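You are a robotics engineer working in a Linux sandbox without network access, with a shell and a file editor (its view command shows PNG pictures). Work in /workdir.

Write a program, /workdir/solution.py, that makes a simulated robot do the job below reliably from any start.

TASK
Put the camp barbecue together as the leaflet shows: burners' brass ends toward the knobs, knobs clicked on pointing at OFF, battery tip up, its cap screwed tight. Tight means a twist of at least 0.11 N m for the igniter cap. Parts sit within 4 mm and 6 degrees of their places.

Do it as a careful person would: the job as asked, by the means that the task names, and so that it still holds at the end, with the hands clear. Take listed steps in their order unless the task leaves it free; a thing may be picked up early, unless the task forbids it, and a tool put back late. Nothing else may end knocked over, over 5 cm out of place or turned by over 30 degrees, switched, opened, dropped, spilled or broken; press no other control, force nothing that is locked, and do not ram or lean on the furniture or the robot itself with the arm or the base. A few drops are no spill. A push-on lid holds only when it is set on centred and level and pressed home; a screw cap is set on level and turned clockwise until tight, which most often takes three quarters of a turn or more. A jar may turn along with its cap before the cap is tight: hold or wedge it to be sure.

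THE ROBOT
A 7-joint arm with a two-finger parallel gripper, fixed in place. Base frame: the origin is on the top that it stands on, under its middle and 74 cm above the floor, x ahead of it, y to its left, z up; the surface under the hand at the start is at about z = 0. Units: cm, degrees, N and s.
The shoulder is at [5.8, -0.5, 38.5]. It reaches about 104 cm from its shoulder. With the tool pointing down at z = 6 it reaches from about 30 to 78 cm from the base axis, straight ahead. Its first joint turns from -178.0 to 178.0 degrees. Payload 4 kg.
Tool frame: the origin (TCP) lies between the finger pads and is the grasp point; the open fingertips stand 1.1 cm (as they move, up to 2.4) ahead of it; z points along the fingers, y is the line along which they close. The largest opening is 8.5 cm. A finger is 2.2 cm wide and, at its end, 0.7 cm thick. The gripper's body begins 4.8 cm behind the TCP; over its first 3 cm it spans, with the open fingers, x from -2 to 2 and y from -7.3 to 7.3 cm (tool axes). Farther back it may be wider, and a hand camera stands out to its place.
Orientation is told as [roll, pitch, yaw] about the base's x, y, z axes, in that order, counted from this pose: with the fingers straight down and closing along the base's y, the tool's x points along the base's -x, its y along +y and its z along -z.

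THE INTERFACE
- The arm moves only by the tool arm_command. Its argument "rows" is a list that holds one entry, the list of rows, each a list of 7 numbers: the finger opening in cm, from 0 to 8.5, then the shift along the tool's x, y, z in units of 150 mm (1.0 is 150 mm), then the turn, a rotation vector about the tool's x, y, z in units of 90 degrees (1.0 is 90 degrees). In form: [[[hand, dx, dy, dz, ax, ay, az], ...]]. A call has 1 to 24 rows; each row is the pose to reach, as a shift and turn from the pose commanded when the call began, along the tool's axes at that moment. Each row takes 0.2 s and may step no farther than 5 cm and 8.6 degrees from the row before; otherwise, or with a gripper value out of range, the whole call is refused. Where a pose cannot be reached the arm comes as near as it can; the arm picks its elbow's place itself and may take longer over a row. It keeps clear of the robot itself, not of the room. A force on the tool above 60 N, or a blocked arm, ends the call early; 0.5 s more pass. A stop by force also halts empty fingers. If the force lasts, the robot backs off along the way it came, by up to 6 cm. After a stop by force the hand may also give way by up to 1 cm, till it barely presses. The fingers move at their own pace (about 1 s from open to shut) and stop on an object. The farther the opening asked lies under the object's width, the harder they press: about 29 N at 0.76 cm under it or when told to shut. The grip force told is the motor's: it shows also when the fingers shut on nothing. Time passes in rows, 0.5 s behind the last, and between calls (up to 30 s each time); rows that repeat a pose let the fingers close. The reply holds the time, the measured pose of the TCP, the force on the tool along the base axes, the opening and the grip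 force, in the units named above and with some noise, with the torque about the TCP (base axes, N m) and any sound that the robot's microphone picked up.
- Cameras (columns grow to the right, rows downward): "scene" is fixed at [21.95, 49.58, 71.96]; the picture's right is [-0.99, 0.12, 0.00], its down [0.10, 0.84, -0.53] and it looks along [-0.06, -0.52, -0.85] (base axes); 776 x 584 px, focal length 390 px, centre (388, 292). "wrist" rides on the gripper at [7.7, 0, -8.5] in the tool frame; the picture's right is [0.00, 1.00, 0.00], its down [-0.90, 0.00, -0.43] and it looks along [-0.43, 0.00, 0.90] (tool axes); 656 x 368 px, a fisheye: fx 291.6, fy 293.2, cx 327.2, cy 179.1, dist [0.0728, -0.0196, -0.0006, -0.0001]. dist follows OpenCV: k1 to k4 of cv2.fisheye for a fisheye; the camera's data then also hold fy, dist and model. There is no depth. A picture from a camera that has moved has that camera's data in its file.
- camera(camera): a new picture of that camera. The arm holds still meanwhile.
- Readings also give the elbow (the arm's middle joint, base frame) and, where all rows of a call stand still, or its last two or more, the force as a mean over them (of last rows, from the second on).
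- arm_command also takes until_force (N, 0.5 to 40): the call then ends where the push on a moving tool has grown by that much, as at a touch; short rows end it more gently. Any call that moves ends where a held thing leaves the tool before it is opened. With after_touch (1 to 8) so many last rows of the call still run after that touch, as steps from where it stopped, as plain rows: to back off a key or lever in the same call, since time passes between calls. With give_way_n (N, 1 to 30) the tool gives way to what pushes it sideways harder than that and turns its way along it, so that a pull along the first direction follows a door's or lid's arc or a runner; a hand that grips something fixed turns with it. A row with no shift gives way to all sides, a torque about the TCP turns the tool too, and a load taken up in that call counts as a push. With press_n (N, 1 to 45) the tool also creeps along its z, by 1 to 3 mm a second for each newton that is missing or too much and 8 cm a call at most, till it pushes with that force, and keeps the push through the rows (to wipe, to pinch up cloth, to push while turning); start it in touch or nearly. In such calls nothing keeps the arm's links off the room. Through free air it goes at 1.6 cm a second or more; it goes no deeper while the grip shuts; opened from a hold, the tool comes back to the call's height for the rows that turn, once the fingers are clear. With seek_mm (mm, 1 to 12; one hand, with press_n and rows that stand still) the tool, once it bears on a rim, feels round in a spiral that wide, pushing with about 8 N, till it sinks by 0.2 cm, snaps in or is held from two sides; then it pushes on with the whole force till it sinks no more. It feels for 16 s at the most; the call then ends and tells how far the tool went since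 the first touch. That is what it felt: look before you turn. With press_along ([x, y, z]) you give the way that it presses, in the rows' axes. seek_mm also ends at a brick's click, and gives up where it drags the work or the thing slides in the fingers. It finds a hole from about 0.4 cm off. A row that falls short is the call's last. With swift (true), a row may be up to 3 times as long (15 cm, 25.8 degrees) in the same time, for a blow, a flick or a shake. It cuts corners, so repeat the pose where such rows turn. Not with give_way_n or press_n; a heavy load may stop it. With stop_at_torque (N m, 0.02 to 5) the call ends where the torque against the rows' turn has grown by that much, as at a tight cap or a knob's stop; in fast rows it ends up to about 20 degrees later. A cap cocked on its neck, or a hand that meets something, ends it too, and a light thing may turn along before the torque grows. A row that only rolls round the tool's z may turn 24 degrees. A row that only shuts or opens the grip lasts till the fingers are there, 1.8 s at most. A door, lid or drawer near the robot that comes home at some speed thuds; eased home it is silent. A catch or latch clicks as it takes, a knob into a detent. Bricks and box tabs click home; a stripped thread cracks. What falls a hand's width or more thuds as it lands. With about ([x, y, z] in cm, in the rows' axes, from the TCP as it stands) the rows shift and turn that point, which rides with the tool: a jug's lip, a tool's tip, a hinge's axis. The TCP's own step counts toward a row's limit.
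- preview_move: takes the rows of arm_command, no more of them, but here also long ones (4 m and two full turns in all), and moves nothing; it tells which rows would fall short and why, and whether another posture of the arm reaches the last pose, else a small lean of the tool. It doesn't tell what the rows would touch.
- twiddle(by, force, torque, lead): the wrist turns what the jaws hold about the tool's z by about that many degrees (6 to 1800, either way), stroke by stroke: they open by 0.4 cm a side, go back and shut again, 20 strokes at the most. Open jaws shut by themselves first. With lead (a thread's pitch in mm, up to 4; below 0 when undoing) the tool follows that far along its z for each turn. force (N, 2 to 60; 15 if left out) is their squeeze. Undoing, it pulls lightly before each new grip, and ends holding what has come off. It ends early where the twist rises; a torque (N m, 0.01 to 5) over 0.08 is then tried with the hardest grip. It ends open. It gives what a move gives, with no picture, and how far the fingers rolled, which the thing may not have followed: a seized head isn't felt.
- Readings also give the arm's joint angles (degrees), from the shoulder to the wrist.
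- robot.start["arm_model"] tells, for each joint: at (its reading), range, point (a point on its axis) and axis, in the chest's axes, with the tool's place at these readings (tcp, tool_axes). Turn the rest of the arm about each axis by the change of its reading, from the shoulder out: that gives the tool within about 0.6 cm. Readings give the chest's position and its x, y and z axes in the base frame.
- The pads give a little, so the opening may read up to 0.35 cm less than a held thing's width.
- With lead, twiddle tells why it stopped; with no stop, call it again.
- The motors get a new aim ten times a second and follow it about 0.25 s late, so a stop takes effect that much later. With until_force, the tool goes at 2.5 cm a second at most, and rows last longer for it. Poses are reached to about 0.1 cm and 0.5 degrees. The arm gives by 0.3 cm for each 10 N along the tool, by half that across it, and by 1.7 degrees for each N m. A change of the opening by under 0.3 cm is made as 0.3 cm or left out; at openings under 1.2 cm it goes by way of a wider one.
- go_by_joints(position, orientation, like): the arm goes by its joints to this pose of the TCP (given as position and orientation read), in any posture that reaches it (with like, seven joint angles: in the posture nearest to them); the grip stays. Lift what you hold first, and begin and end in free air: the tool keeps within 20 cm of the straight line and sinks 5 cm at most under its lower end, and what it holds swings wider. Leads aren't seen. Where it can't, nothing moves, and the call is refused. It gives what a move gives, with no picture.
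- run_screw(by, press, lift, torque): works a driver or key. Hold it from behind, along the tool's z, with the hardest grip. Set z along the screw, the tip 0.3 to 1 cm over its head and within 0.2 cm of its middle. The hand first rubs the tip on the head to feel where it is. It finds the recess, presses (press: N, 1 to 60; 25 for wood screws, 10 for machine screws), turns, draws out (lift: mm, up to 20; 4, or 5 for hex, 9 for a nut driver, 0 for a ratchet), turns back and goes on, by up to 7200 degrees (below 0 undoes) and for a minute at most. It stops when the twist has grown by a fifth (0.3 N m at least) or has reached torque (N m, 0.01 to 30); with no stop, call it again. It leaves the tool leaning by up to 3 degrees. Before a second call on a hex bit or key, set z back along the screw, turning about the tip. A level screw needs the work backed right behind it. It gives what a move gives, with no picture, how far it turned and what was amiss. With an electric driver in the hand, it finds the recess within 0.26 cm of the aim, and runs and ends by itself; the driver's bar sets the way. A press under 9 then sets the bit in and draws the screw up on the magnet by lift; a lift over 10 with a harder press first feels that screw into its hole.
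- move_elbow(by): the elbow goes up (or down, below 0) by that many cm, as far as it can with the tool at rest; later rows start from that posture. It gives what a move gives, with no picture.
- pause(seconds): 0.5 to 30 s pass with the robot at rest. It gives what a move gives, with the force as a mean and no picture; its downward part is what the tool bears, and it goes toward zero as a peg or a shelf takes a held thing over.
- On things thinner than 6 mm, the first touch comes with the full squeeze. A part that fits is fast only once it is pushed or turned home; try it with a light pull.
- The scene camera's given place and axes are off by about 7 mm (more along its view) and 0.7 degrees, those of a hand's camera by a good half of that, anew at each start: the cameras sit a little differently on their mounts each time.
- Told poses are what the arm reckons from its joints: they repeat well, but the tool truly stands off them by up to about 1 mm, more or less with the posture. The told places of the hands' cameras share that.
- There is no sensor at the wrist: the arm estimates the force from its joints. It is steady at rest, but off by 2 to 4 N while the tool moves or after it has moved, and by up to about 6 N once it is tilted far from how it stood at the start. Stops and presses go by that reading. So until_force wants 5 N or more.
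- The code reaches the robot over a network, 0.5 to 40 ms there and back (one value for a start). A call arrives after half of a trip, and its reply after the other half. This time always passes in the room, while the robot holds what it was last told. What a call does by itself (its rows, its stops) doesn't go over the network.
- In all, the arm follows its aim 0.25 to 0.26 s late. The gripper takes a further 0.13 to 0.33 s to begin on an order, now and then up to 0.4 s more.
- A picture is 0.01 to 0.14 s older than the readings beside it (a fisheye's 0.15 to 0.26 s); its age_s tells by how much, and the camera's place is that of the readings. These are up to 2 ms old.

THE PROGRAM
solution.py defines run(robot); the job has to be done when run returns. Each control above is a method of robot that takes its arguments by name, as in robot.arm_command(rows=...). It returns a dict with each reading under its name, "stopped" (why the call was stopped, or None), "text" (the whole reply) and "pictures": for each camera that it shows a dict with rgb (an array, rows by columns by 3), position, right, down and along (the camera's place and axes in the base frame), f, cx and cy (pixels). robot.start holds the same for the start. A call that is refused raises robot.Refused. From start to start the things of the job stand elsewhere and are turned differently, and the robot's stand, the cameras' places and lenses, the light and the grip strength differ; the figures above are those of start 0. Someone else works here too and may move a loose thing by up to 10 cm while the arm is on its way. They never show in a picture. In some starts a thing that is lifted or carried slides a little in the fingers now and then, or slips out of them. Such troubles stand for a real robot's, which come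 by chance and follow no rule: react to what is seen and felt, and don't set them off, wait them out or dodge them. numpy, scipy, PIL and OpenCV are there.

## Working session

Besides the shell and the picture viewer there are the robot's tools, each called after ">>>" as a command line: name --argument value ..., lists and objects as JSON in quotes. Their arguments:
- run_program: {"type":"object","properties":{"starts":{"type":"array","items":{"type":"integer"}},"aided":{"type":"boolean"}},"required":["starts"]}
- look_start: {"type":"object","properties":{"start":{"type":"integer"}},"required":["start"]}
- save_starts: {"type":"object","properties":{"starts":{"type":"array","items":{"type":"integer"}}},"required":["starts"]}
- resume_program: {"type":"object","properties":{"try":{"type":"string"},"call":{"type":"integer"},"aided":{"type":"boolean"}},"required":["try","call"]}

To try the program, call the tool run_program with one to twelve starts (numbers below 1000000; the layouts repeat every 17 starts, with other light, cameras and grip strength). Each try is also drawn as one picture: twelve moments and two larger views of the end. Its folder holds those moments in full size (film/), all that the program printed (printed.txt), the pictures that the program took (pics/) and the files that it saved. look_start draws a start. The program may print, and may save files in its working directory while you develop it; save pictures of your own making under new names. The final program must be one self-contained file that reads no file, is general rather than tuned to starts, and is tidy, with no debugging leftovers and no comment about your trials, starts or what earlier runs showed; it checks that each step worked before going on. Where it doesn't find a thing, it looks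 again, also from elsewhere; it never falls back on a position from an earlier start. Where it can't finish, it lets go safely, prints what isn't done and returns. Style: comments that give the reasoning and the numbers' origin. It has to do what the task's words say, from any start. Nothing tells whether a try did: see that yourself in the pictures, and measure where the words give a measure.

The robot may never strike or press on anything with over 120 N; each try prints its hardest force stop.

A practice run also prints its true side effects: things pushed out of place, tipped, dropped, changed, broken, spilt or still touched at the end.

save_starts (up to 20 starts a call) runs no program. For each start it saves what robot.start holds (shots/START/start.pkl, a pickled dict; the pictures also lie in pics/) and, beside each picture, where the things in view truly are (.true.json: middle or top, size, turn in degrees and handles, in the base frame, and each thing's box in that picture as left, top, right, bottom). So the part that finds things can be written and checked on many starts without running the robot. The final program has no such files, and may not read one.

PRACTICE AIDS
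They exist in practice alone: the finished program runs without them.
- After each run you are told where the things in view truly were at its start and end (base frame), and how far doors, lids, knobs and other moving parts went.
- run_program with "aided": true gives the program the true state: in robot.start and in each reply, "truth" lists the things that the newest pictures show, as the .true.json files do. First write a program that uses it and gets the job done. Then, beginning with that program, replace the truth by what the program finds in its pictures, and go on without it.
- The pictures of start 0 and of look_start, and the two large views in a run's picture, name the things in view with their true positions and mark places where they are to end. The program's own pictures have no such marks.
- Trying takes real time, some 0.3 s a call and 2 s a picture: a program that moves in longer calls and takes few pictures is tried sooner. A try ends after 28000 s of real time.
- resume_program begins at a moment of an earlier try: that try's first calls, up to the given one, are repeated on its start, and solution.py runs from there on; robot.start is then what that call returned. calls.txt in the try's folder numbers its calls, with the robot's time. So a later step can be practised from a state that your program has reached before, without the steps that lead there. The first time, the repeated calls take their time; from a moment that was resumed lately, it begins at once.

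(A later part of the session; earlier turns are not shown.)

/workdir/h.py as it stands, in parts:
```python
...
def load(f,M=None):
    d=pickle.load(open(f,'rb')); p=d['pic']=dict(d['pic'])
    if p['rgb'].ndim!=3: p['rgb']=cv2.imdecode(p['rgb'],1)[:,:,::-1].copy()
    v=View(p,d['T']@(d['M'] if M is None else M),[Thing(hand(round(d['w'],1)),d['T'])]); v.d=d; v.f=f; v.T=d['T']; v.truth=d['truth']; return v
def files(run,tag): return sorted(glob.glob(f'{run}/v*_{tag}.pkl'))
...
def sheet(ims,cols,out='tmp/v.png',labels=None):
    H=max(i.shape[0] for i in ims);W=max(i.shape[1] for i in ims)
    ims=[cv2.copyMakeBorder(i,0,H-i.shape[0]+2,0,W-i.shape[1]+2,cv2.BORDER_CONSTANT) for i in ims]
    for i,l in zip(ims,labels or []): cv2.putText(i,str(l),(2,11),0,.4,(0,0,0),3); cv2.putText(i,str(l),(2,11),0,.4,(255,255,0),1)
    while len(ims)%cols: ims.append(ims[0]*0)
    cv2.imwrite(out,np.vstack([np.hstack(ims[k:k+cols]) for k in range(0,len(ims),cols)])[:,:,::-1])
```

```bash
cd /workdir; cat src/c_view.py src/d_kinds.py
```

```text
# ----------------------------------------------------------------------------------------------
# Seeing.
# ----------------------------------------------------------------------------------------------

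MOUNT = shift(7.7, 0, -8.5) @ spin(y=-25.5) @ spin(z=90)  # the hand camera as told, in the tool frame


def ramp(value, low, high):
    return np.clip((value - low) / (high - low), 0, 1)


def sample(image, pixels):
    pixels = pixels.astype(np.float32)
    return cv2.remap(image, pixels[..., 0], pixels[..., 1], cv2.INTER_LINEAR)


class View:
    """A picture, the camera's pose, and how much each pixel looks like each of the COLOURS."""

    def __init__(self, picture, pose, blinds=()):
        self.picture, self.pose, self.blinds = picture, pose, list(blinds)
        self.rgb = cv2.GaussianBlur(picture["rgb"].astype(np.float32), (0, 0), 0.6)
        shade = np.log(self.rgb + 8)
        # Colours are judged against the table top, which takes out the light and the colour cast.
        red, green, blue = np.moveaxis(shade, -1, 0)
        table = (np.abs(red - green - 0.28) < 0.17) & (np.abs(green - blue - 0.55) < 0.35) & (green > 4.2)
        table = np.median(shade[table], axis=0) if table.mean() > 0.01 else (5.3, 5.1, 4.75)
        red, green, blue = np.moveaxis(shade - np.float32(table), -1, 0)
        redder, yellower = red - green, green - blue
        is_red, is_brass = ramp(redder, 0.15, 0.4), ramp(yellower - redder, 0.12, 0.3)
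        # Where red is clipped, it is taken to fade with the yellow, as it does on shiny wood.
        redder = np.where(self.rgb[..., 0] > 245, np.maximum(redder, np.minimum(0.6 * yellower, 0)), redder)
        # Steel and black plastic are 0.5 less saturated than the wood; thin bars make up by darkness.
        is_grey = ramp(0.4 * np.maximum(-green - 0.2, 0) - redder - yellower, 0.22, 0.42) * (1 - is_red)
        self.colours = [(1 - is_grey) * (1 - is_red) * (1 - is_brass),
                        is_red, is_grey * ramp(green, -0.45, -0.1), is_grey * ramp(-green, 0.1, 0.4),
                        is_brass, ramp(-yellower, 0.38, 0.54), is_grey]

    def project(self, points):
        picture = self.picture
        x, y, z = np.moveaxis(apply(inv(self.pose), points), -1, 0)
        if picture.get("model") == "fisheye":
            radius = np.hypot(x, y) + 1e-9
            angle = np.arctan2(radius, z)
            scale = angle * np.polyval([*picture["dist"][::-1], 1], np.minimum(angle, 1.3) ** 2) / radius
        else:
            scale = 1 / np.maximum(z, 1e-3)
        return np.stack([x * scale * picture["f"] + picture["cx"],
                         y * scale * picture.get("fy", picture["f"]) + picture["cy"]], axis=-1)

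    def framed(self, pixels):
        """Whether pixels lie in the picture and clear of a fisheye's black corners."""
        size = np.array(self.rgb.shape[1::-1])
        inside = np.all((pixels > 3) & (pixels < size - 4), axis=-1)
        return inside & (np.linalg.norm(pixels - size / 2, axis=-1) < size[0] / 2 - 8)

    def shows(self, points):
        seen = self.framed(self.project(points))
        for shape, pose in self.blinds:
            seen &= ~shape.hides(apply(inv(pose), self.pose[:3, 3]), apply(inv(pose), points), 0.2)
        return seen

    def unblinded(self):
        """Like `shows`, but as a mask over the picture: coarser, and quicker for many points."""
        mask = np.float32(self.framed(np.moveaxis(np.indices(self.rgb.shape[:2])[::-1], 0, -1)))
        for shape, pose in self.blinds:
            for prism in shape.prisms:
                pixels = self.project(apply(pose, np.vstack([np.linspace(*edge[:2], 4) for edge in prism.edges])))
                cv2.fillConvexPoly(mask, cv2.convexHull(np.int32(pixels)), 0)
        return cv2.erode(mask, np.ones((5, 5), np.uint8))

    def match(self, shape, pose, reach):
        """Looks across the shape's edges, `reach` pixels each way, for the edges in the picture.

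        Gives the points, their outward normals in the picture, the matches and their worth."""
        seen, creases = shape.edges_seen_from(apply(inv(pose), self.pose[:3, 3]))
        seen = seen[self.shows(apply(pose, shape.points[seen]))]
        points = shape.points[seen]
        if not len(seen):
            return points, np.zeros((0, 2)), np.zeros((0, 2)), np.zeros(0)
        pixels, along, outward = (self.project(apply(pose, points + 0.02 * way)) for way in (
            0, shape.tangents[seen], shape.left[seen] + shape.right[seen]))
        normals = unit((along - pixels)[:, ::-1] * [1, -1])
        normals *= np.where(np.sum(normals * (outward - pixels), axis=1) < 0, -1, 1)[:, None]
        steps = np.arange(-reach - 2, reach + 2.1, 0.5)
        across = pixels[:, None] + steps[:, None] * normals[:, None]
        rgb = sample(self.rgb, across)
        slope = np.linalg.norm(rgb[:, 2:] - rgb[:, :-2], axis=-1)[:, 2:-2]
        own = np.array([sample(colour, across) for colour in self.colours])[
            shape.colours[seen], np.arange(len(seen))]
        # An outline counts most where the shape's own colour ends; a crease has it on both sides.
        inside, outside = own[:, :-8], own[:, 8:]
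        fitting = np.where(creases[seen, None], 0.3 * inside * outside, 0.15 + 0.85 * ramp(inside - outside, 0, 1))
        before, here, after = slope[:, :-2], slope[:, 1:-1], slope[:, 2:]
        worth = (here >= before) * (here > after) * fitting * self.framed(across[:, 4:-4])
        worth *= ramp(here / (rgb[:, 4:-4].mean(axis=-1) + 20), 0.03, 0.15)
        best = np.arange(len(seen)), np.argmax(worth * np.exp(-(steps[4:-4] / reach) ** 2), axis=1)
        peak = (after - before)[best] / (4 * here - 2 * before - 2 * after + 1e-6)[best]
        offset = steps[4:-4][best[1]] + 0.5 * np.clip(peak, -0.5, 0.5)
        return points, normals, pixels + offset[:, None] * normals, worth[best]


def fit(shape, views, place, spread, reaches=(8, 5, 3, 2)):
    """The numbers that make `place(numbers, view)` put the shape's edges on those in the views.

    `spread` tells how far from zero each number is likely to be. Also gives the share of the
    edges that was met."""
    numbers = np.zeros(len(spread))
    for reach in reaches:
        matches = [view.match(shape, place(numbers, view), reach) for view in views]
        worth = np.concatenate([match[3] for match in matches])

        def misses(trial):
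            return np.concatenate([
                np.sum((view.project(apply(place(trial, view), points)) - found) * normals, axis=1)
                for view, (points, normals, found, _) in zip(views, matches)])

        miss = misses(numbers)
        slopes = np.transpose([misses(numbers + 0.01 * way) - miss for way in np.eye(len(spread))]) / 0.01
        step, stiffness = np.zeros(len(spread)), 1 / np.square(spread)
        for scale in np.geomspace(reach, reach / 4, 6):
            weighted = slopes.T * 0.2 * worth / (1 + ((miss + slopes @ step) / scale) ** 2) ** 2
            step = -np.linalg.solve(weighted @ slopes + np.diag(stiffness),
                                    weighted @ miss + stiffness * numbers)
        numbers = numbers + step
    return numbers, np.sum(worth * (np.abs(misses(numbers)) < 1.2)) / max(len(worth), 20)


def shows_holes(view, pose):
    """Whether a tube's upper face has the burner's holes, which come every 0.7 cm."""
    ys = np.arange(-4.5, 5, 0.1)
    points = np.stack(np.meshgrid(np.arange(-0.4, 0.41, 0.1), ys, [1.58]), axis=-1)[:, :, 0]
    shade = np.log(sample(view.rgb, view.project(apply(pose, points))).mean(axis=-1) + 8)
    ripple = np.abs(np.exp(2j * np.pi * ys / 0.7) @ (shade - cv2.blur(shade, (1, 7)))) / len(ys)
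    return ripple.max() > 0.012  # holes give about 0.07, plain steel under 0.003


def patch(colour, z, xs, ys):
    return colour, z, np.array(list(itertools.product(xs, ys)), float)


def ring(colour, z, radius):
    return colour, z, radius * np.c_[cos(np.arange(12) * 30), sin(np.arange(12) * 30)]


class Chart:
    """What several views show on level planes over a rectangle, which is centred on `frame`."""

    def __init__(self, views, frame, half_size, cell):
        self.views, self.frame, self.cell, self.layers = views, frame, cell, {}
        self.grid = np.stack(np.meshgrid(*(np.arange(-half, half, cell) for half in half_size), [0.0]),
                             axis=-1)[:, :, 0]

    def layer(self, z):
        if z not in self.layers:
            points = apply(self.frame @ shift(z=z), self.grid)
            # What no view shows looks a little like anything.
            weights, sums = 0.02, np.full((len(COLOURS), *points.shape[:2]), 0.02 * 0.2, np.float32)
            for view in self.views:
                pixels = view.project(points)
                nearness = (60 / np.linalg.norm(points - view.pose[:3, 3], axis=-1)) ** 4
                weight = np.float32(nearness) * sample(view.unblinded, pixels)
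                sums = sums + weight * np.array([sample(colour, pixels) for colour in view.colours])
                weights = weights + weight
            self.layers[z] = dict(zip(COLOURS, sums / weights))
        return self.layers[z]

    def search(self, probes, yaws, spacing, least):
        """Poses, best first and `spacing` apart, at which all probes meet their colours."""
        rows, columns = self.grid.shape[:2]
        scores = np.ones((len(yaws), rows, columns), np.float32)
        for colour, z, points in probes:
            rim = int(np.linalg.norm(points, axis=1).max() / self.cell) + 2
            layer = np.pad(self.layer(z)[colour], rim, constant_values=0.2)
            for score, yaw in zip(scores, yaws):
                cells = np.rint(points @ spin(z=yaw)[:2, :2].T / self.cell).astype(int) + rim
                score *= 0.1 + 0.9 * sum(layer[y:y + rows, x:x + columns] for x, y in cells) / len(cells)
        best, found = scores.max(axis=0) ** (1 / len(probes)), []
        while best.max() > least and len(found) < 8:
            y, x = np.unravel_index(best.argmax(), best.shape)
            yaw = yaws[scores[:, y, x].argmax()]
            found.append((self.frame @ shift(*self.grid[y, x]) @ spin(z=yaw), best[y, x]))
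            best[np.linalg.norm(self.grid - self.grid[y, x], axis=-1) < spacing] = 0
        return found


# ----------------------------------------------------------------------------------------------
# The parts: how each is recognised, how it may be held, and where it belongs.
# ----------------------------------------------------------------------------------------------

Grasp = collections.namedtuple("Grasp", "cost pose width opening release play turn", defaults=[None])
Thing = collections.namedtuple("Thing", "shape pose")
ROUND = range(0, 360, 30)
# How far a part may be off in the grip, along and about the tool's axes. The pads centre it and
# square it up. A small one is half hidden by the fingers: a picture only tells how far it sank.
LONG_PLAY = [0.5, 0.05, 0.5, 1, 3, 0.5]
SMALL_PLAY = [0.03, 0.01, 0.3, 0.01, 0.5, 0.01]


def grasps(tip, width, openings, release, yaws=(90, -90), pitches=(0,), spots=((0, 0),), cost=0.0,
           play=LONG_PLAY):
    """Tool poses in a part's frame. `tip` is the height of the fingers' lowest corner; a pitch
    turns the tool about the closing line, which leaves the part as it lies."""
    return [Grasp(cost + abs(pitch) / 100 + abs(y) / 20 + (yaw < 0) / 100 + (openings[0] - opening) / 4,
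                  shift(x, y, tip + cos(pitch) + 1.1 * abs(sin(pitch))) @ spin(z=yaw) @ spin(y=pitch)
                  @ DOWN @ shift(z=1 - fingertip(width)), width, opening, release, play)
            for yaw in yaws for pitch in pitches for x, y in spots for opening in openings]


def wood_round(x, y):
    return [patch("wood", 0.8, [s * x], np.linspace(1 - y, y - 1, 8)) for s in (1, -1)] + [
        patch("wood", 0.8, np.linspace(1.3 - x, x - 1.3, 4), (-y, y))]


@dataclasses.dataclass(eq=False)
class Kind:
    name: str
    shape: Shape
    probes: list
    least: float  # the lowest score of the probes that is believed
    grasps: list
    turns: tuple = (0,)  # the yaws that leave it looking the same
    drop: float = 0.0  # how far over its seat the fingers may be stopped; the walls then guide it
    guesses: tuple = (0,)  # yaws that the probes cannot tell apart, but the edges can
    fallen: tuple = ()  # how else it may come to lie

    @property
    def upright(self):
        return next((kind for kind, _ in STEPS if self in kind.fallen), self)

    @property
    def long(self):
        return self.shape.radius > 5


BURNERS = Kind(
    "burner", TUBE,
    [patch("white", 1.2, (-0.6, 0.6), np.linspace(-4.5, 6.8, 10)),
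     patch("brass", 1.2, (-0.5, 0.5), (-6.8, -5.9)), *wood_round(1.8, 8)], 0.72,
    grasps(0.25, 2.2, (3.5, 2.9), 3.0, pitches=(0, 15, -15, 30, -30), spots=[(0, 0), (0, 2), (0, -2)]))
GUARDS = Kind(
    "flame guard", GUARD,
    [*(patch("grey", 1.2, (s * 0.6, s * 1.7), np.linspace(-7.6, 7.6, 9)) for s in (1, -1)),
     *wood_round(2.9, 8.9)], 0.86,
    grasps(0.15, 4.4, (5.6, 5.1), 5.2, pitches=(0, 15, -15, 30, -30), spots=[(0, 0), (0, 2), (0, -2)]),
    turns=(0, 180))
GRIDDLES = Kind(
    "griddle", GRIDDLE,
    [patch("dark", 0.8, np.linspace(-3.8, 3.8, 7), np.linspace(-8.2, 8.2, 9)), *wood_round(5.4, 9.6)], 0.9,
    grasps(0.45, 0.3, (1.9, 1.3), 1.0, pitches=(0, 8, -8, 16, -16), spots=[(4.22, 0), (-4.22, 0)]),
    turns=(0, 180))
GRATES = Kind(
    "grate", GRATE,
    [patch("dark", 0.8, np.linspace(-4.14, 4.14, 5), np.linspace(-8.4, 8.4, 9)),
     patch("wood", 0.5, np.linspace(-3.1, 3.1, 4), np.linspace(-7, 7, 8)), *wood_round(5.2, 9.6)], 0.78,
    grasps(0.12, 4.64, [5.3], 5.3, pitches=(0, 8, -8, 16, -16, 24, -24)), turns=(0, 180))
BATTERIES = Kind(
    "battery", BATTERY,
    [ring("blue", 0.2, 0.2), ring("grey", 0.4, 0.2), ring("grey", 4.8, 0.3), ring("wood", 2.5, 2)], 0.66,
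    grasps(2.7, 1.36, [3.0], 2.4, yaws=ROUND, pitches=(0, 15, -15, 30), play=SMALL_PLAY)
    + grasps(3.2, 1.36, [2.6], 2.4, yaws=range(0, 360, 8), pitches=(30, 37, 44, 51), play=SMALL_PLAY),
    turns=ROUND, drop=1.1)
CAPS = Kind(
    "igniter cap", CAP, [ring("red", 2.7, 0.4), ring("dark", 2.7, 1.2), ring("wood", 1.2, 2.5)], 0.68,
    grasps(0.9, 2.96, (4.4, 3.8), 4.4, yaws=ROUND, play=SMALL_PLAY), turns=ROUND)
KNOBS = Kind(
    "knob", KNOB,
    [ring("dark", 0.8, 1.3), patch("white", 2.7, [0], (0.6, 0.9, 1.2)), ring("wood", 1.2, 2.5)], 0.75,
    grasps(1.25, 1.2, [2.6], 2.2, pitches=(0, 12, -12, 24, -24), play=SMALL_PLAY)
    + grasps(0.2, 3.38, [4.6], 4.2, yaws=range(0, 360, 45), pitches=(0, 12), cost=0.4,
             play=[0.1, 0.1, 0.3, 0.01, 0.5, 10]))


def leaning(tip, width, y, swing, yaws=(90,)):
    """Grasps that lean toward a fallen part's top, which points along +y: swinging the tool through
    the vertical stands the part up. The table leaves room for 50 degrees, or 40 on the camera's side."""
    return [grasp._replace(turn=spin(z=yaw) @ spin(y=-swing) @ spin(z=-yaw))
            for yaw in yaws for side, pitch in ((0, 50), (180, -40))[:1 if swing > 100 else 2]
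            for grasp in grasps(tip, width, [width + 1.6], width + 1.2, [yaw + side], [pitch], [(0, y)],
                                play=SMALL_PLAY)] + plain(tip, width, cost=1)


def plain(tip, width, cost=0):
    return grasps(tip, width, (width + 1.3, width + 0.8), width + 0.8, pitches=(0, 15, -15, 30, -30),
                  spots=[(0, 0), (0, 4), (0, -4)] if width in (1.6, 2.0, 4.3) else [(0, 0)], cost=cost, play=SMALL_PLAY)


def rolling(tip, width, *rolls):
    """Grasps from which a roll of the tool lays a tube flat."""
    return [grasp._replace(turn=spin(y=roll)) for roll in rolls
            for grasp in plain(tip, width)] + plain(tip, width, cost=1)


def fallen(kind, turn, grasps, probes=None, **facts):
    """One more way for a part to lie, after a turn that takes it there from upright."""
    kind.fallen += (Kind(kind.name, kind.shape.fallen(turn), probes or kind.probes, 0.6, grasps, **facts),)
    return kind.fallen[-1]


DARK_LUMP = [ring("dark", 1.5, 0.4), ring("dark", 1.5, 0.9), ring("wood", 1.5, 2.8)]
FLIPPED_BURNERS = fallen(BURNERS, spin(y=180), leaning(0.15, 2.2, 5.8, 120) + leaning(0.15, 2.2, -5.8, 120, [-90]))
fallen(BURNERS, spin(y=90), rolling(0.75, 1.6, 60, -60))
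fallen(BURNERS, spin(y=39), rolling(0.6, 2.0, -35))
fallen(BURNERS, spin(y=-39), rolling(0.6, 2.0, 35))
fallen(GUARDS, spin(y=151), leaning(0.15, 4.3, 6.3, 120) + leaning(0.15, 4.3, -6.3, 120, [-90]),
       turns=(0, 180), guesses=(0, 180))
fallen(BATTERIES, spin(x=-90), leaning(0.15, 1.36, 1.0, 90),
       [patch("blue", 0.7, (-0.3, 0.3), np.linspace(-2, 0.5, 6)), patch("grey", 1.0, [0], (1.3, 1.6, 1.9)),
        *wood_round(1.5, 3.3)], guesses=(0, 180))
fallen(CAPS, spin(x=-90), leaning(0.15, 2.96, 0.2, 80), DARK_LUMP, guesses=ROUND)
fallen(CAPS, spin(x=180), leaning(0.4, 2.96, 0, 90, ROUND), DARK_LUMP, turns=ROUND)
for lean in (-35, 0, 35):
    fallen(KNOBS, spin(x=-90) @ spin(z=lean), leaning(0.2, 3.38, 0.1, 80), DARK_LUMP, guesses=ROUND)
fallen(KNOBS, spin(x=-128) @ spin(z=90), leaning(0.15, 3.38, 0, 100), DARK_LUMP, guesses=ROUND)
fallen(KNOBS, spin(x=180), leaning(0.6, 3.38, 0, 90, (90, -90)), DARK_LUMP, guesses=ROUND[:6])


def laying(shape, grasp):
    """The tool's poses for turning a held part and laying it on the table, and the part's last one.

    A long part is swung until its far end stands on the table. That end then pushes it round
    between the pads while the tool comes down and straightens."""
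    turn = SAME if grasp.turn is None else grasp.turn
    poses = [shape.grounded(turn)]
    tools = [poses[0] @ grasp.pose]
    if tilt(turn) > 110:
        axis, points = unit(turn_of(turn)), apply(poses[0], shape.points)
        pinch = apply(grasp.pose, (-0.4, 0, fingertip(grasp.width) - 0.6))
        for share in np.linspace(0, 1, 7)[1:]:
            fall = about(points[points[:, 2].argmin()], spin(*axis * (180 - tilt(turn)) * share))
            poses.append(shape.grounded(fall @ poses[0]))
            back = about(apply(poses[0], pinch), spin(*axis * (tilt(tools[0]) - 180) * share))
            tools.append(shift(*apply(poses[-1], pinch) - apply(poses[0], pinch)) @ back @ tools[0])
    body = np.vstack([hand(round(grasp.release, 1)).points, WRIST.points - [0, 0, -0.3]])
    centre = shift(*-poses[-1][:2, 3])
    return [shift(z=max(0.2 - apply(tool, body)[:, 2].min(), 0)) @ centre @ tool for tool in tools], centre @ poses[-1]


# The leaflet's steps, with each part's seat in the barbecue's frame.
STEPS = ([(BURNERS, shift(x, 0, 4.4)) for x in (-9, 0, 9)]
         + [(GUARDS, shift(x, 0, 6.6)) for x in (-9, 0, 9)]
         + [(GRIDDLES, shift(-9.05, 0, 9.2)), (GRATES, shift(0, 0, 9.2)), (GRATES, shift(9.05, 0, 9.2))]
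         + [(BATTERIES, shift(*WELL, 6.8)), (CAPS, shift(*WELL, 10.3))]
         + [(KNOBS, shift(*at, 9.8)) for at in STEMS])

BARBECUE_PROBES = [
    patch("red", 9.7, np.linspace(-12.5, 12.5, 11), (-15.5, -13, -10.7)),
    patch("dark", 9.7, np.linspace(-8, 8, 5), np.linspace(-5, 5, 4)),
    ("red", 10.4, np.array([(x, y) for x in (-13.8, 13.8) for y in np.linspace(-9, 9, 7)]
                           + [(x, 9.3) for x in np.linspace(-12, 12, 9)]))]
LEAFLET_PROBES = [
    patch("white", 0.7, np.linspace(-20, 20, 21), [-9.3]), patch("wood", 0, np.linspace(-20, 20, 21), [-10.4]),
    patch("white", 1.5, (-20.4, 20.4), [-8.9]), patch("wood", 1.5, (-21.7, 21.7), [-8.9]),
    patch("white", 9, (-20.3, 20.3), [-5.2])]


def gap(a, b):
    """The distance between two things, counted up to 3 cm."""
    least = 3.0
    for one, other in ((a, b), (b, a)):
        points = apply(inv(other.pose) @ one.pose, one.shape.points)
        low, high = other.shape.bounds
        points = points[np.all((points > low - least) & (points < high + least), axis=1)]
        if len(points):
            least = min(least, other.shape.distance(points).min())
    return least
```

```bash
cd /workdir; cat src/e_arm.py src/z_debug.py src/x_drop.py; cat mk.sh lg.sh h.py
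```

```text
# ----------------------------------------------------------------------------------------------
# The arm.
# ----------------------------------------------------------------------------------------------

class Setback(Exception):
    """A step did not go as planned: the program looks afresh and tries again."""


class Arm:
    """Moves the tool to poses in the base frame; `aim` is the pose that was last commanded."""

    def __init__(self, robot):
        self.robot = robot
        model, chest = robot.start["arm_model"], robot.start["chest position"]
        self.home_joints = np.array(model["at"])
        self.limits = np.array(model["range"])[:, 1] - [15, 5, 105, 0, 15, 12, 15]
        self.pivots, self.axes = np.add(model["point"], chest), unit(np.array(model["axis"]))
        self.home = shift(*np.add(model["tcp"], chest))
        self.home[:3, :3] = Rotation.from_matrix(np.transpose(model["tool_axes"])).as_matrix()
        self.wrist = [0, 0, -np.linalg.norm(self.home[:3, 3] - self.pivots[5])]  # in the tool frame
        self.sounds = ""
        self.note(robot.start)
        self.aim, self.opening = self.pose, WIDEST

    def note(self, reply):
        self.reply, self.width = reply, reply["width"]
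        self.sounds += str(reply.get("heard", ""))
        turn = Rotation.from_euler("xyz", reply["orientation"], degrees=True)
        self.pose = shift(*reply["position"]) @ spin(*turn.as_rotvec(degrees=True)) @ DOWN
        return reply["stopped"]

    def forward(self, joints):
        """The tool's pose at these joint angles, and each joint's pivot and axis."""
        pose, pivots, axes = SAME, [], []
        for pivot, axis, angle in zip(self.pivots, self.axes, joints - self.home_joints):
            pivots.append(apply(pose, pivot))
            axes.append(pose[:3, :3] @ axis)
            pose = pose @ about(pivot, spin(*axis * angle))
        return pose @ self.home, np.array(pivots), np.array(axes)

    def outward(self, pose):
        """The level direction from the first joint to a pose."""
        return unit((pose[:3, 3] - self.pivots[0]) * [1, 1, 0])

    def drawn_in(self, pose):
        """The pose, shifted level until the arm is neither quite stretched nor quite folded."""
        x, y, z = apply(pose, self.wrist) - self.pivots[1]
        # Upper arm and forearm are 42 and 31.5 cm long, and the elbow bends by 140 degrees at most.
        least, most = np.sqrt(np.maximum(np.square([27, 72.5]) - z ** 2, 0))
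        scale = np.clip(np.hypot(x, y), least, most) / np.hypot(x, y) - 1
        return shift(scale * x, scale * y) @ pose

    def joints_for(self, pose):
        """Joint angles for a pose with the elbow up, or None where it is out of easy reach."""
        if apart(self.drawn_in(pose), pose) > 0:
            return None
        x, y, _ = self.outward(pose @ shift(*self.wrist))
        bearing = np.degrees(np.arctan2(y, x))
        joints = np.array([bearing, 35, 0, 85, 0, 60, wrap(heading(pose) - bearing + 180)])
        for _ in range(40):
            joints = np.clip(joints, -self.limits, self.limits)
            tool, pivots, axes = self.forward(joints)
            error = np.r_[pose[:3, 3] - tool[:3, 3], 20 * np.radians(turn_of(pose @ inv(tool)))]
            if np.linalg.norm(error) < 0.1:
                return joints
            slopes = np.vstack([np.cross(axes, tool[:3, 3] - pivots).T, 20 * axes.T])
            # The upper arm twists only where the others cannot do it; a joint at its limit stays.
            eased = slopes * [1, 1, 0.05, 1, 1, 1, 1] * (np.abs(joints) < self.limits)
            step = np.degrees(eased.T @ np.linalg.solve(slopes @ eased.T + 0.2 * np.eye(6), error))
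            joints += step * 20 / max(20, np.abs(step).max())
        return None

    def reaches(self, *poses):
        return all(self.joints_for(pose) is not None for pose in poses)

    def leaned(self, pose, angle):
        """The pose with its fingers swung away from the robot, which lengthens the reach."""
        return about(pose[:3, 3], spin(*np.cross(self.outward(pose), [0, 0, angle]))) @ pose

    def follow(self, poses, step=4.0, hold=0, **options):
        """Goes through the poses, `step` cm a row. Tells whether a touch that was asked for came."""
        path = [self.aim]
        for pose in poses:
            start, leg = path[-1], inv(path[-1]) @ pose
            leg = np.r_[leg[:3, 3], turn_of(leg)]
            count = np.ceil(max(np.linalg.norm(leg[:3]) / step, np.linalg.norm(leg[3:]) / 8, 0.5))
            path += [start @ nudge(leg * (i + 1) / count) for i in range(int(count))]
        path = path[1:] + path[-1:] * hold
        for first in range(0, len(path), 20):  # 20 rows stay under half a turn
            legs = inv(self.aim) @ np.array(path[first:first + 20])
            rows = [[self.opening, *(leg[:3, 3] / 15).tolist(), *(turn_of(leg) / 90).tolist()]
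                    for leg in legs]
            stopped = self.note(self.robot.arm_command(rows=[rows], **options))
            self.aim = self.aim @ legs[-1]
            missed = np.linalg.norm(self.aim[:3, 3] - self.pose[:3, 3]) > 1
            if stopped or missed or "press_n" in options:
                self.aim = self.pose
                if options and "left the tool" not in (stopped or ""):
                    return True
                raise Setback(stopped or "the arm fell short of its aim")
        return False

    def rest(self):
        self.note(self.robot.pause(seconds=0.5))

    def settle(self, pose):
        """Goes to a pose in free air and takes out the arm's sag under its load."""
        self.follow([pose], step=1.5)
        self.rest()
        if np.linalg.norm(pose[:3, 3] - self.pose[:3, 3]) > 0.05:
            self.aim = self.pose  # rows are relative, so the correction stays in all later moves
            self.follow([pose])

    def press(self, force, **options):
        """Pushes straight down, however the tool leans."""
        self.follow([self.aim], hold=5, press_n=force, press_along=(-self.aim[2, :3]).tolist(), **options)

    def grip(self, opening):
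        if opening != self.opening:
            self.opening = float(opening)
            self.note(self.robot.arm_command(rows=[[[self.opening, 0, 0, 0, 0, 0, 0]]]))

    def raise_elbow(self):
        """Turning the wrist makes the elbow wander sideways; the plans count on it being up."""
        if abs(self.reply["joint angles"][2]) > 30:
            self.note(self.robot.move_elbow(by=30))

    def sweep(self, goal):
        """Poses on the way to a goal as the joints would take it, so that none meets its stop."""
        first, last = np.array(self.reply["joint angles"]), self.joints_for(goal)
        if last is None:
            raise Setback("a place is out of reach")
        count = int(max(np.abs(last - first).max() / 7, apart(self.aim, goal) / 3.5)) + 1
        return [self.forward(first + (last - first) * i / count)[0] for i in range(1, count)]




# ---- debugging appendix ----
import pickle, time, traceback, sys
np.set_printoptions(precision=2, suppress=True, linewidth=200)
LOG = open('log.txt', 'w')
def log(*a): print(*a, file=LOG, flush=True)
def xyz(P): return np.r_[P[:3, 3], turn_of(P)]
class Spy:
    def __init__(s, r): s.r = r; s.start = r.start; s.Refused = r.Refused; s.n = 0; s.last = None; s.truth = None
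    def __getattr__(s, k):
        f = getattr(s.r, k)
        def g(**kw):
            o = f(**kw); s.n += 1; s.last = o
            if k == 'camera': s.truth = o.get('truth')
            if k in ('twiddle',) or o.get('heard') or (o.get('stopped') and 'push' not in o['stopped'][:40]) or 'press_n' in kw:
                log('      ', s.n, k, {a: b for a, b in kw.items() if a not in ('rows', 'press_along')}, o.get('position'), o.get('width'), o.get('heard', ''), (o.get('stopped') or '')[:150], o.get('fingers rolled', ''))
            return o
        return g
_look, _fit = Job.look, fit
def fit(shape, views, place, spread, *a):
    n, q = _fit(shape, views, place, spread, *a)
    who = sys._getframe(1).f_code.co_name
    if who != 'recognise': log('     fit', who, n, round(float(q), 2))
    return n, q
def look(s, *b):
    v = _look(s, *b); tag = sys._getframe(1).f_code.co_name
    for up in (2, 3):
        if tag in ('look_from', 'look_down'): tag = sys._getframe(up).f_code.co_name
    if tag == 'line_up': tag = 'lower'
    s.k = getattr(s, 'k', 0) + 1
    p = dict(v.picture); p['rgb'] = cv2.imencode('.jpg', p['rgb'][:, :, ::-1], [cv2.IMWRITE_JPEG_QUALITY, 97, cv2.IMWRITE_JPEG_SAMPLING_FACTOR, cv2.IMWRITE_JPEG_SAMPLING_FACTOR_444])[1]
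    pickle.dump(dict(pic=p, T=s.arm.pose, w=s.arm.width, truth=s.robot.truth, M=s.mount, B=s.barbecue, held=s.held and (s.held.kind.name, s.held.pose), step=len(s.fitted)), open(f'v{s.k:03d}_{tag}.pkl', 'wb'))
    if s.robot.truth and s.held or tag == 'check_seat' and s.robot.truth:
        t = min((t for t in s.robot.truth if 'barb' not in t['name']), key=lambda t: np.linalg.norm(t['centre'] - (s.arm.pose @ s.held.pose)[:3, 3] if s.held else t['centre'] - (s.barbecue @ STEPS[len(s.fitted)][1])[:3, 3] - [0, 0, 1]))
        P = shift(*t['centre'][:2], t['foot_top_z'][0]) @ spin(z=t['yaw'])
        log('     truth', f'v{s.k}', t['name'], (s.arm.pose[:3, :3].T @ (P[:3, 3] - (s.arm.pose @ s.held.pose)[:3, 3])) if s.held else xyz(inv(s.barbecue @ STEPS[len(s.fitted)][1]) @ P)[[0, 1, 2, 5]], 'tilt', t['tilt'])
    return v
Job.look = look
def traced(name, after=None):
    f = getattr(Job, name)
    def g(s, *a, **k):
        t0 = time.process_time()
        try: r = f(s, *a, **k)
        except Setback as e:
            if not hasattr(e, 'told'): e.told = 1; log('!! SETBACK', name, s.robot.n, e, s.arm.pose[:3, 3], s.arm.width)
            raise
        if after: log(f'  {name} #{s.robot.n} t{s.arm.reply["t"]:.0f} cpu{time.process_time() - t0:.1f}', *after(s, a, r))
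        return r
    setattr(Job, name, g)
def rel(s, P): return xyz(inv(s.barbecue) @ P)[[0, 1, 5]].round(1)
def gr(g): return f'w{g.width} at{g.pose[:2, 3].round(1)} yaw{heading(g.pose):.0f} tilt{180 - tilt(g.pose):.0f}'
traced('measure_barbecue', lambda s, a, r: (xyz(s.barbecue), xyz(inv(MOUNT) @ s.mount)))
traced('survey', lambda s, a, r: [f'{p.kind.name[:5]}{"" if p.kind.upright is p.kind else p.kind.upright.fallen.index(p.kind)}{rel(s, p.pose)}' for p in s.loose if len(s.fitted) == 0 and not s.troubled or p.kind.upright is STEPS[len(s.fitted)][0]] + [rel(s, t.pose) for t in s.fixed[1:]])
traced('plan', lambda s, a, r: [r and (r[0].kind.name, rel(s, r[0].pose), gr(r[1]), xyz(r[2]).round(1))])
traced('descend', lambda s, a, r: [round(r, 2), s.arm.reply['wrist_force']])
traced('take', lambda s, a, r: [s.arm.width, s.arm.reply['grip_force']])
traced('drag', lambda s, a, r: [s.arm.pose[:3, 3]])
traced('inspect', lambda s, a, r: [a[0].kind.name, rel(s, a[0].pose), a[0].kind.upright.fallen.index(a[0].kind) if a[0].kind.upright is not a[0].kind else '', 'TRUE', *odd(s)])
def odd(s): return [f"{t['name'][-7:]}{apply(inv(s.barbecue), t['centre']).round(1)}y{wrap(t['yaw'] - heading(s.barbecue)):.0f}t{t['tilt']}" for t in s.robot.truth or [] if t['tilt'] > 3]
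traced('rearrange', lambda s, a, r: [])
traced('withdraw', lambda s, a, r: [])
_mb = Job.measure_barbecue
def mb(s):
    _mb(s)
    log('   TRUTH', *[f"{t['name'][-7:]}{apply(inv(s.barbecue), t['centre']).round(1)}y{wrap(t['yaw'] - heading(s.barbecue)):.0f}t{t['tilt']}" for t in s.robot.truth or [] if t['tilt'] > 3 or t['foot_top_z'][0] > .3])
Job.measure_barbecue = mb
traced('install', lambda s, a, r: ['=====', len(s.fitted)])
ERR = open('err.txt', 'w')
def tracked(name):
    f = getattr(Arm, name)
    def g(s, *a, **k):
        a0 = s.aim; r = f(s, *a, **k)
        print(s.robot.n, name, sys._getframe(1).f_code.co_name, (s.aim[:3, 3] - a0[:3, 3]).round(1), 'err', s.pose[:3, 3] - s.aim[:3, 3], turn_of(s.pose @ inv(s.aim)).round(1), np.round(s.reply['joint angles']).astype(int), s.reply['t'], 'T' if r else '', file=ERR, flush=True)
        return r
    setattr(Arm, name, g)
for n in ('follow', 'rest', 'grip', 'raise_elbow'): tracked(n)
_run = run
def run(robot): _run(Spy(robot))

# ---- practice only: lay parts down in odd ways, then let the program cope ----
def upsetting(kind, how):
    if kind is BURNERS: return leaning(0.15, 2.2, 5.8, 120) + leaning(0.15, 2.2, -5.8, 120, [-90]) if how == 0 else rolling(0.4, 2.2, *[(75, -75), (45, -45)][how - 1])
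    if kind is GUARDS: return leaning(0.15, 4.4, 6.3, 120) + leaning(0.15, 4.4, -6.3, 120, [-90])
    if kind is BATTERIES: return leaning(2.4, 1.36, 0, 90, ROUND)
    if kind is CAPS: return leaning(0.4, 2.96, 0, 90, ROUND)
    return leaning(0.15, 3.38, 0, [85, 105, 100][how], [(90, -90), (0, 180), (45, 135, -45, -135)][how])
def run(robot):
    robot = Spy(robot); job = Job(robot); rng = np.random.default_rng(int(robot.start['pictures']['wrist']['rgb'].sum()))
    STEPS[:] = [STEPS[i] for i in ORDER + [i for i in range(14) if i not in ORDER]]
    job.measure_barbecue(); job.survey(); job.astray = False
    for n, (kind, seat) in enumerate(STEPS[:len(ORDER)]):
        how = sum(k is kind for k, _ in STEPS[:n])
        if how == 0 or kind is not GUARDS:
          try:
            for _ in range(3):
                part = min((p for p in job.loose if p.kind is kind), key=lambda p: len(job.tried) and apart(p.pose, job.tried[-1]))
                job.inspect(part); part.kind = Kind(kind.name, kind.shape, kind.probes, 0.6, upsetting(kind, how))
                log('SABOTAGE', kind.name, how); g = job.plan([part], part.kind.grasps, job.clearing)[1]; job.rearrange(part)
                if g.turn is not None: break
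                job.survey()
          except (Setback, TypeError, ValueError) as e: log('SABOTAGE failed', repr(e)); job.withdraw()
          job.troubled.add(kind); job.survey(); log('SABOTAGED', robot.n)
        t = robot.n; ok = job.manage(kind, seat); print(kind.name, ok, robot.n - t, end='; ')
        if not ok: break
cd /workdir; cat src/a_geom.py src/b_shapes.py src/c_view.py src/d_kinds.py src/e_arm.py src/f_job.py > final.py
if [ "$1" = final ]; then cp final.py solution.py; else cat final.py src/z_debug.py > solution.py; fi
python -c "import final" 
# compact view of a log
sed -e 's/stopped in row [0-9]*: the force on the tool changed.*/touch/' -e 's/stopped in row [0-9]*: //' -e 's/; the commanded pose.*//' -e 's/arm_command //' -e 's/array(//g' -e 's/  */ /g' -e 's/cpu[0-9.]* //' -e "s/'until_force'/uf/" $1/log.txt | cut -c1-${2:-170}
from tl import *
import os
def load(f,M=None):
    d=pickle.load(open(f,'rb')); p=d['pic']=dict(d['pic'])
    if p['rgb'].ndim!=3: p['rgb']=cv2.imdecode(p['rgb'],1)[:,:,::-1].copy()
    v=View(p,d['T']@(d['M'] if M is None else M),[Thing(hand(round(d['w'],1)),d['T'])]); v.d=d; v.f=f; v.T=d['T']; v.truth=d['truth']; return v
def files(run,tag): return sorted(glob.glob(f'{run}/v*_{tag}.pkl'))
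def tpose(t): return shift(*t['centre'][:2],max(t['foot_top_z'][0],0) if t['foot_top_z'][0]>.3 else 0)@spin(z=t['yaw'])
RUNS=sorted(glob.glob('runs/02[015]_*'))
def gam(im,g): return (255*(im/255.)**g).astype(np.uint8)
def draw(v,items,box=None,k=3,g=1,reach=2,pad=12):
    M=[(P,)+v.match(sh,P,reach) for sh,P in items]
    pts=np.vstack([v.project(apply(m[0],m[1])) for m in M]); W=np.concatenate([m[4] for m in M])
    if box is None:
        lo=np.clip(pts.min(0)-pad,0,None).astype(int); hi=np.minimum(pts.max(0)+pad,[656,368]).astype(int)
    else: lo,hi=np.array(box[:2]),np.array(box[2:])
    im=cv2.resize(gam(v.picture['rgb'][lo[1]:hi[1],lo[0]:hi[0]],g),None,fx=k,fy=k,interpolation=cv2.INTER_CUBIC)
    for p,w in zip(pts,W):
        q=(p-lo+.5)*k-.5; cv2.circle(im,(int(round(q[0])),int(round(q[1]))),1,(0,255,0) if w>.4 else (0,200,255) if w>.08 else (255,0,255),-1)
    return im
def sheet(ims,cols,out='tmp/v.png',labels=None):
    H=max(i.shape[0] for i in ims);W=max(i.shape[1] for i in ims)
    ims=[cv2.copyMakeBorder(i,0,H-i.shape[0]+2,0,W-i.shape[1]+2,cv2.BORDER_CONSTANT) for i in ims]
    for i,l in zip(ims,labels or []): cv2.putText(i,str(l),(2,11),0,.4,(0,0,0),3); cv2.putText(i,str(l),(2,11),0,.4,(255,255,0),1)
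    while len(ims)%cols: ims.append(ims[0]*0)
    cv2.imwrite(out,np.vstack([np.hstack(ims[k:k+cols]) for k in range(0,len(ims),cols)])[:,:,::-1])
```

```bash
cd /workdir; ls runs/030_start11 | tr '\n' ' ' | cut -c1-1500; cat > tmp/q.py <<'E'
import sys; sys.path.insert(0,'.')
from h import *
fs=files('runs/030_start11','survey')
print(len(fs))
vs=[load(f) for f in fs[42:45]]
sheet([v.picture['rgb'] for v in vs]+[load(files('runs/030_start11','inspect')[-1]).picture['rgb']],2)
E
python tmp/q.py; cat tl.py
```

```text
calls.txt err.txt film film.png log.txt pics printed.txt solution.py v001_measure_barbecue.pkl v002_measure_barbecue.pkl v003_measure_barbecue.pkl v004_measure_barbecue.pkl v005_survey.pkl v006_survey.pkl v007_survey.pkl v008_survey.pkl v009_survey.pkl v010_survey.pkl v011_survey.pkl v012_inspect.pkl v013_survey.pkl v014_survey.pkl v015_survey.pkl v016_survey.pkl v017_survey.pkl v018_survey.pkl v019_survey.pkl v020_inspect.pkl v021_inspect.pkl v022_inspect.pkl v023_take.pkl v024_lower.pkl v025_check_seat.pkl v026_survey.pkl v027_survey.pkl v028_survey.pkl v029_survey.pkl v030_survey.pkl v031_survey.pkl v032_survey.pkl v033_inspect.pkl v034_inspect.pkl v035_inspect.pkl v036_take.pkl v037_measure_barbecue.pkl v038_measure_barbecue.pkl v039_measure_barbecue.pkl v040_measure_barbecue.pkl v041_survey.pkl v042_survey.pkl v043_survey.pkl v044_survey.pkl v045_survey.pkl v046_survey.pkl v047_survey.pkl v048_inspect.pkl v049_inspect.pkl v050_inspect.pkl v051_take.pkl v052_measure_barbecue.pkl v053_measure_barbecue.pkl v054_measure_barbecue.pkl v055_measure_barbecue.pkl v056_survey.pkl v057_survey.pkl v058_survey.pkl v059_survey.pkl v060_survey.pkl v061_survey.pkl v062_survey.pkl v063_measure_barbecue.pkl v064_measure_barbecue.pkl v065_measure_barbecue.pkl v066_measure_barbecue.pkl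 v067_survey.pkl v068_survey.pkl v069_survey.pkl v070_survey.pkl v071_survey.pkl v072_survey.pkl v073_measure_barbecue.pkl v074_measure_barbecue.pkl v075_measure_barbecue.pkl v076_measure_barbecue.pkl v077_sur
82
from final import *
import pickle,glob,json,time,sys
np.set_printoptions(precision=2,suppress=True,linewidth=170)
K={'burner tube':BURNERS,'flame guard':GUARDS,'griddle plate':GRIDDLES,'grill grate':GRATES,'igniter battery':BATTERIES,'igniter cap':CAPS,'gas knob':KNOBS}
class R: pass
LAY=pickle.load(open('/workdir/tmp/layouts.pkl','rb'))
def truth(i): return LAY[i%17]
tp=lambda t:shift(*t['centre'][:2])@spin(z=t['yaw'])
def job(i):
    r=R(); r.start=pickle.load(open(f'shots/{i}/start.pkl','rb')); j=Job(r)
    for t in truth(i):
        if t['name']=='camp barbecue': j.barbecue=tp(t)@shift(0,3.55)
        if t['name']=='leaflet': j.fixed.append(Thing(LEAFLET,tp(t)))
        if t['name'] in K: j.loose.append(Part(K[t['name']],tp(t)))
    return j
def upto(j,n):
    for kind,seat in STEPS[:n]:
        ps=sorted((p for p in j.loose if p.kind is kind),key=lambda p:apart(p.pose,j.barbecue))
        if ps: j.loose.remove(ps[0])
        j.fitted.append(Part(kind,seat))
def xyz(P): return np.r_[P[:3,3],turn_of(P)]
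```

View /workdir/tmp/v.png

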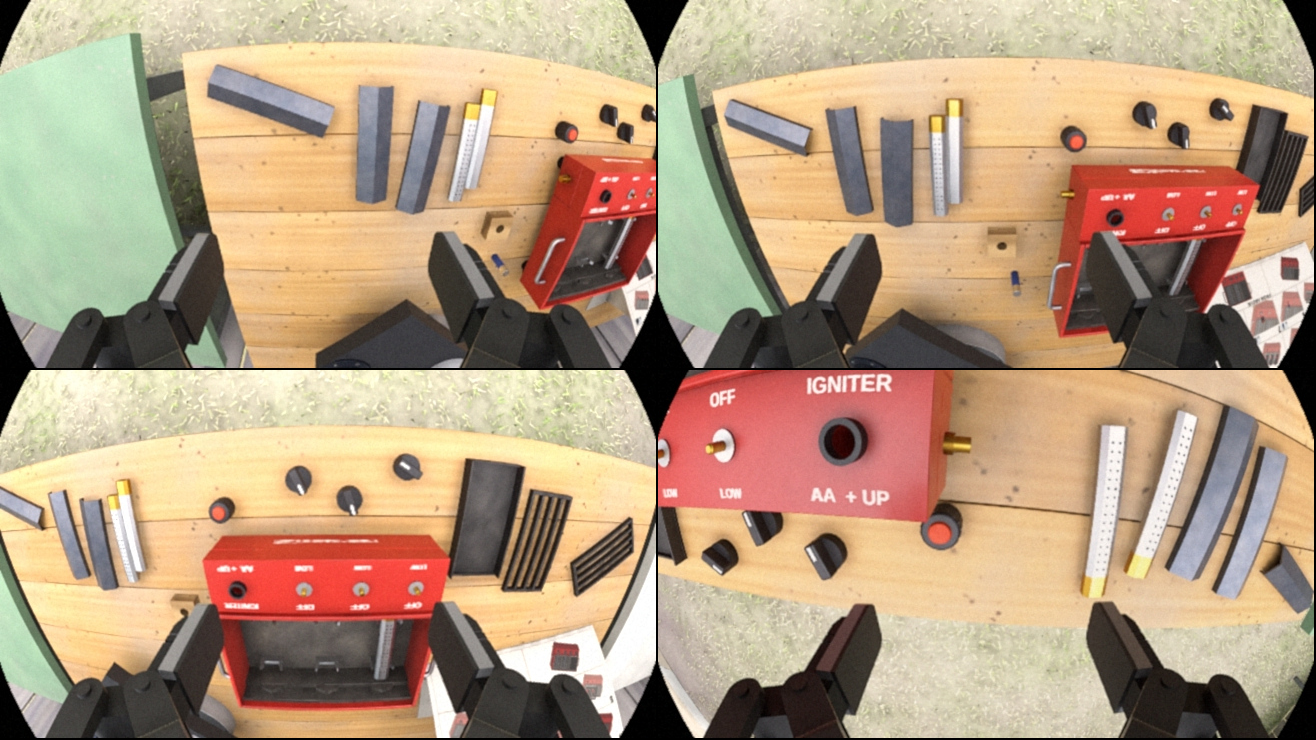

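```bash
cd /workdir; sh mk.sh; tail -3 solution.py; df -h . | tail -1; du -sh runs
```

```text
for n in ('follow', 'rest', 'grip', 'raise_elbow'): tracked(n)
_run = run
def run(robot): _run(Spy(robot))
/dev/vda        252G  3.7G   78G   5% /
2.0G	runs
```

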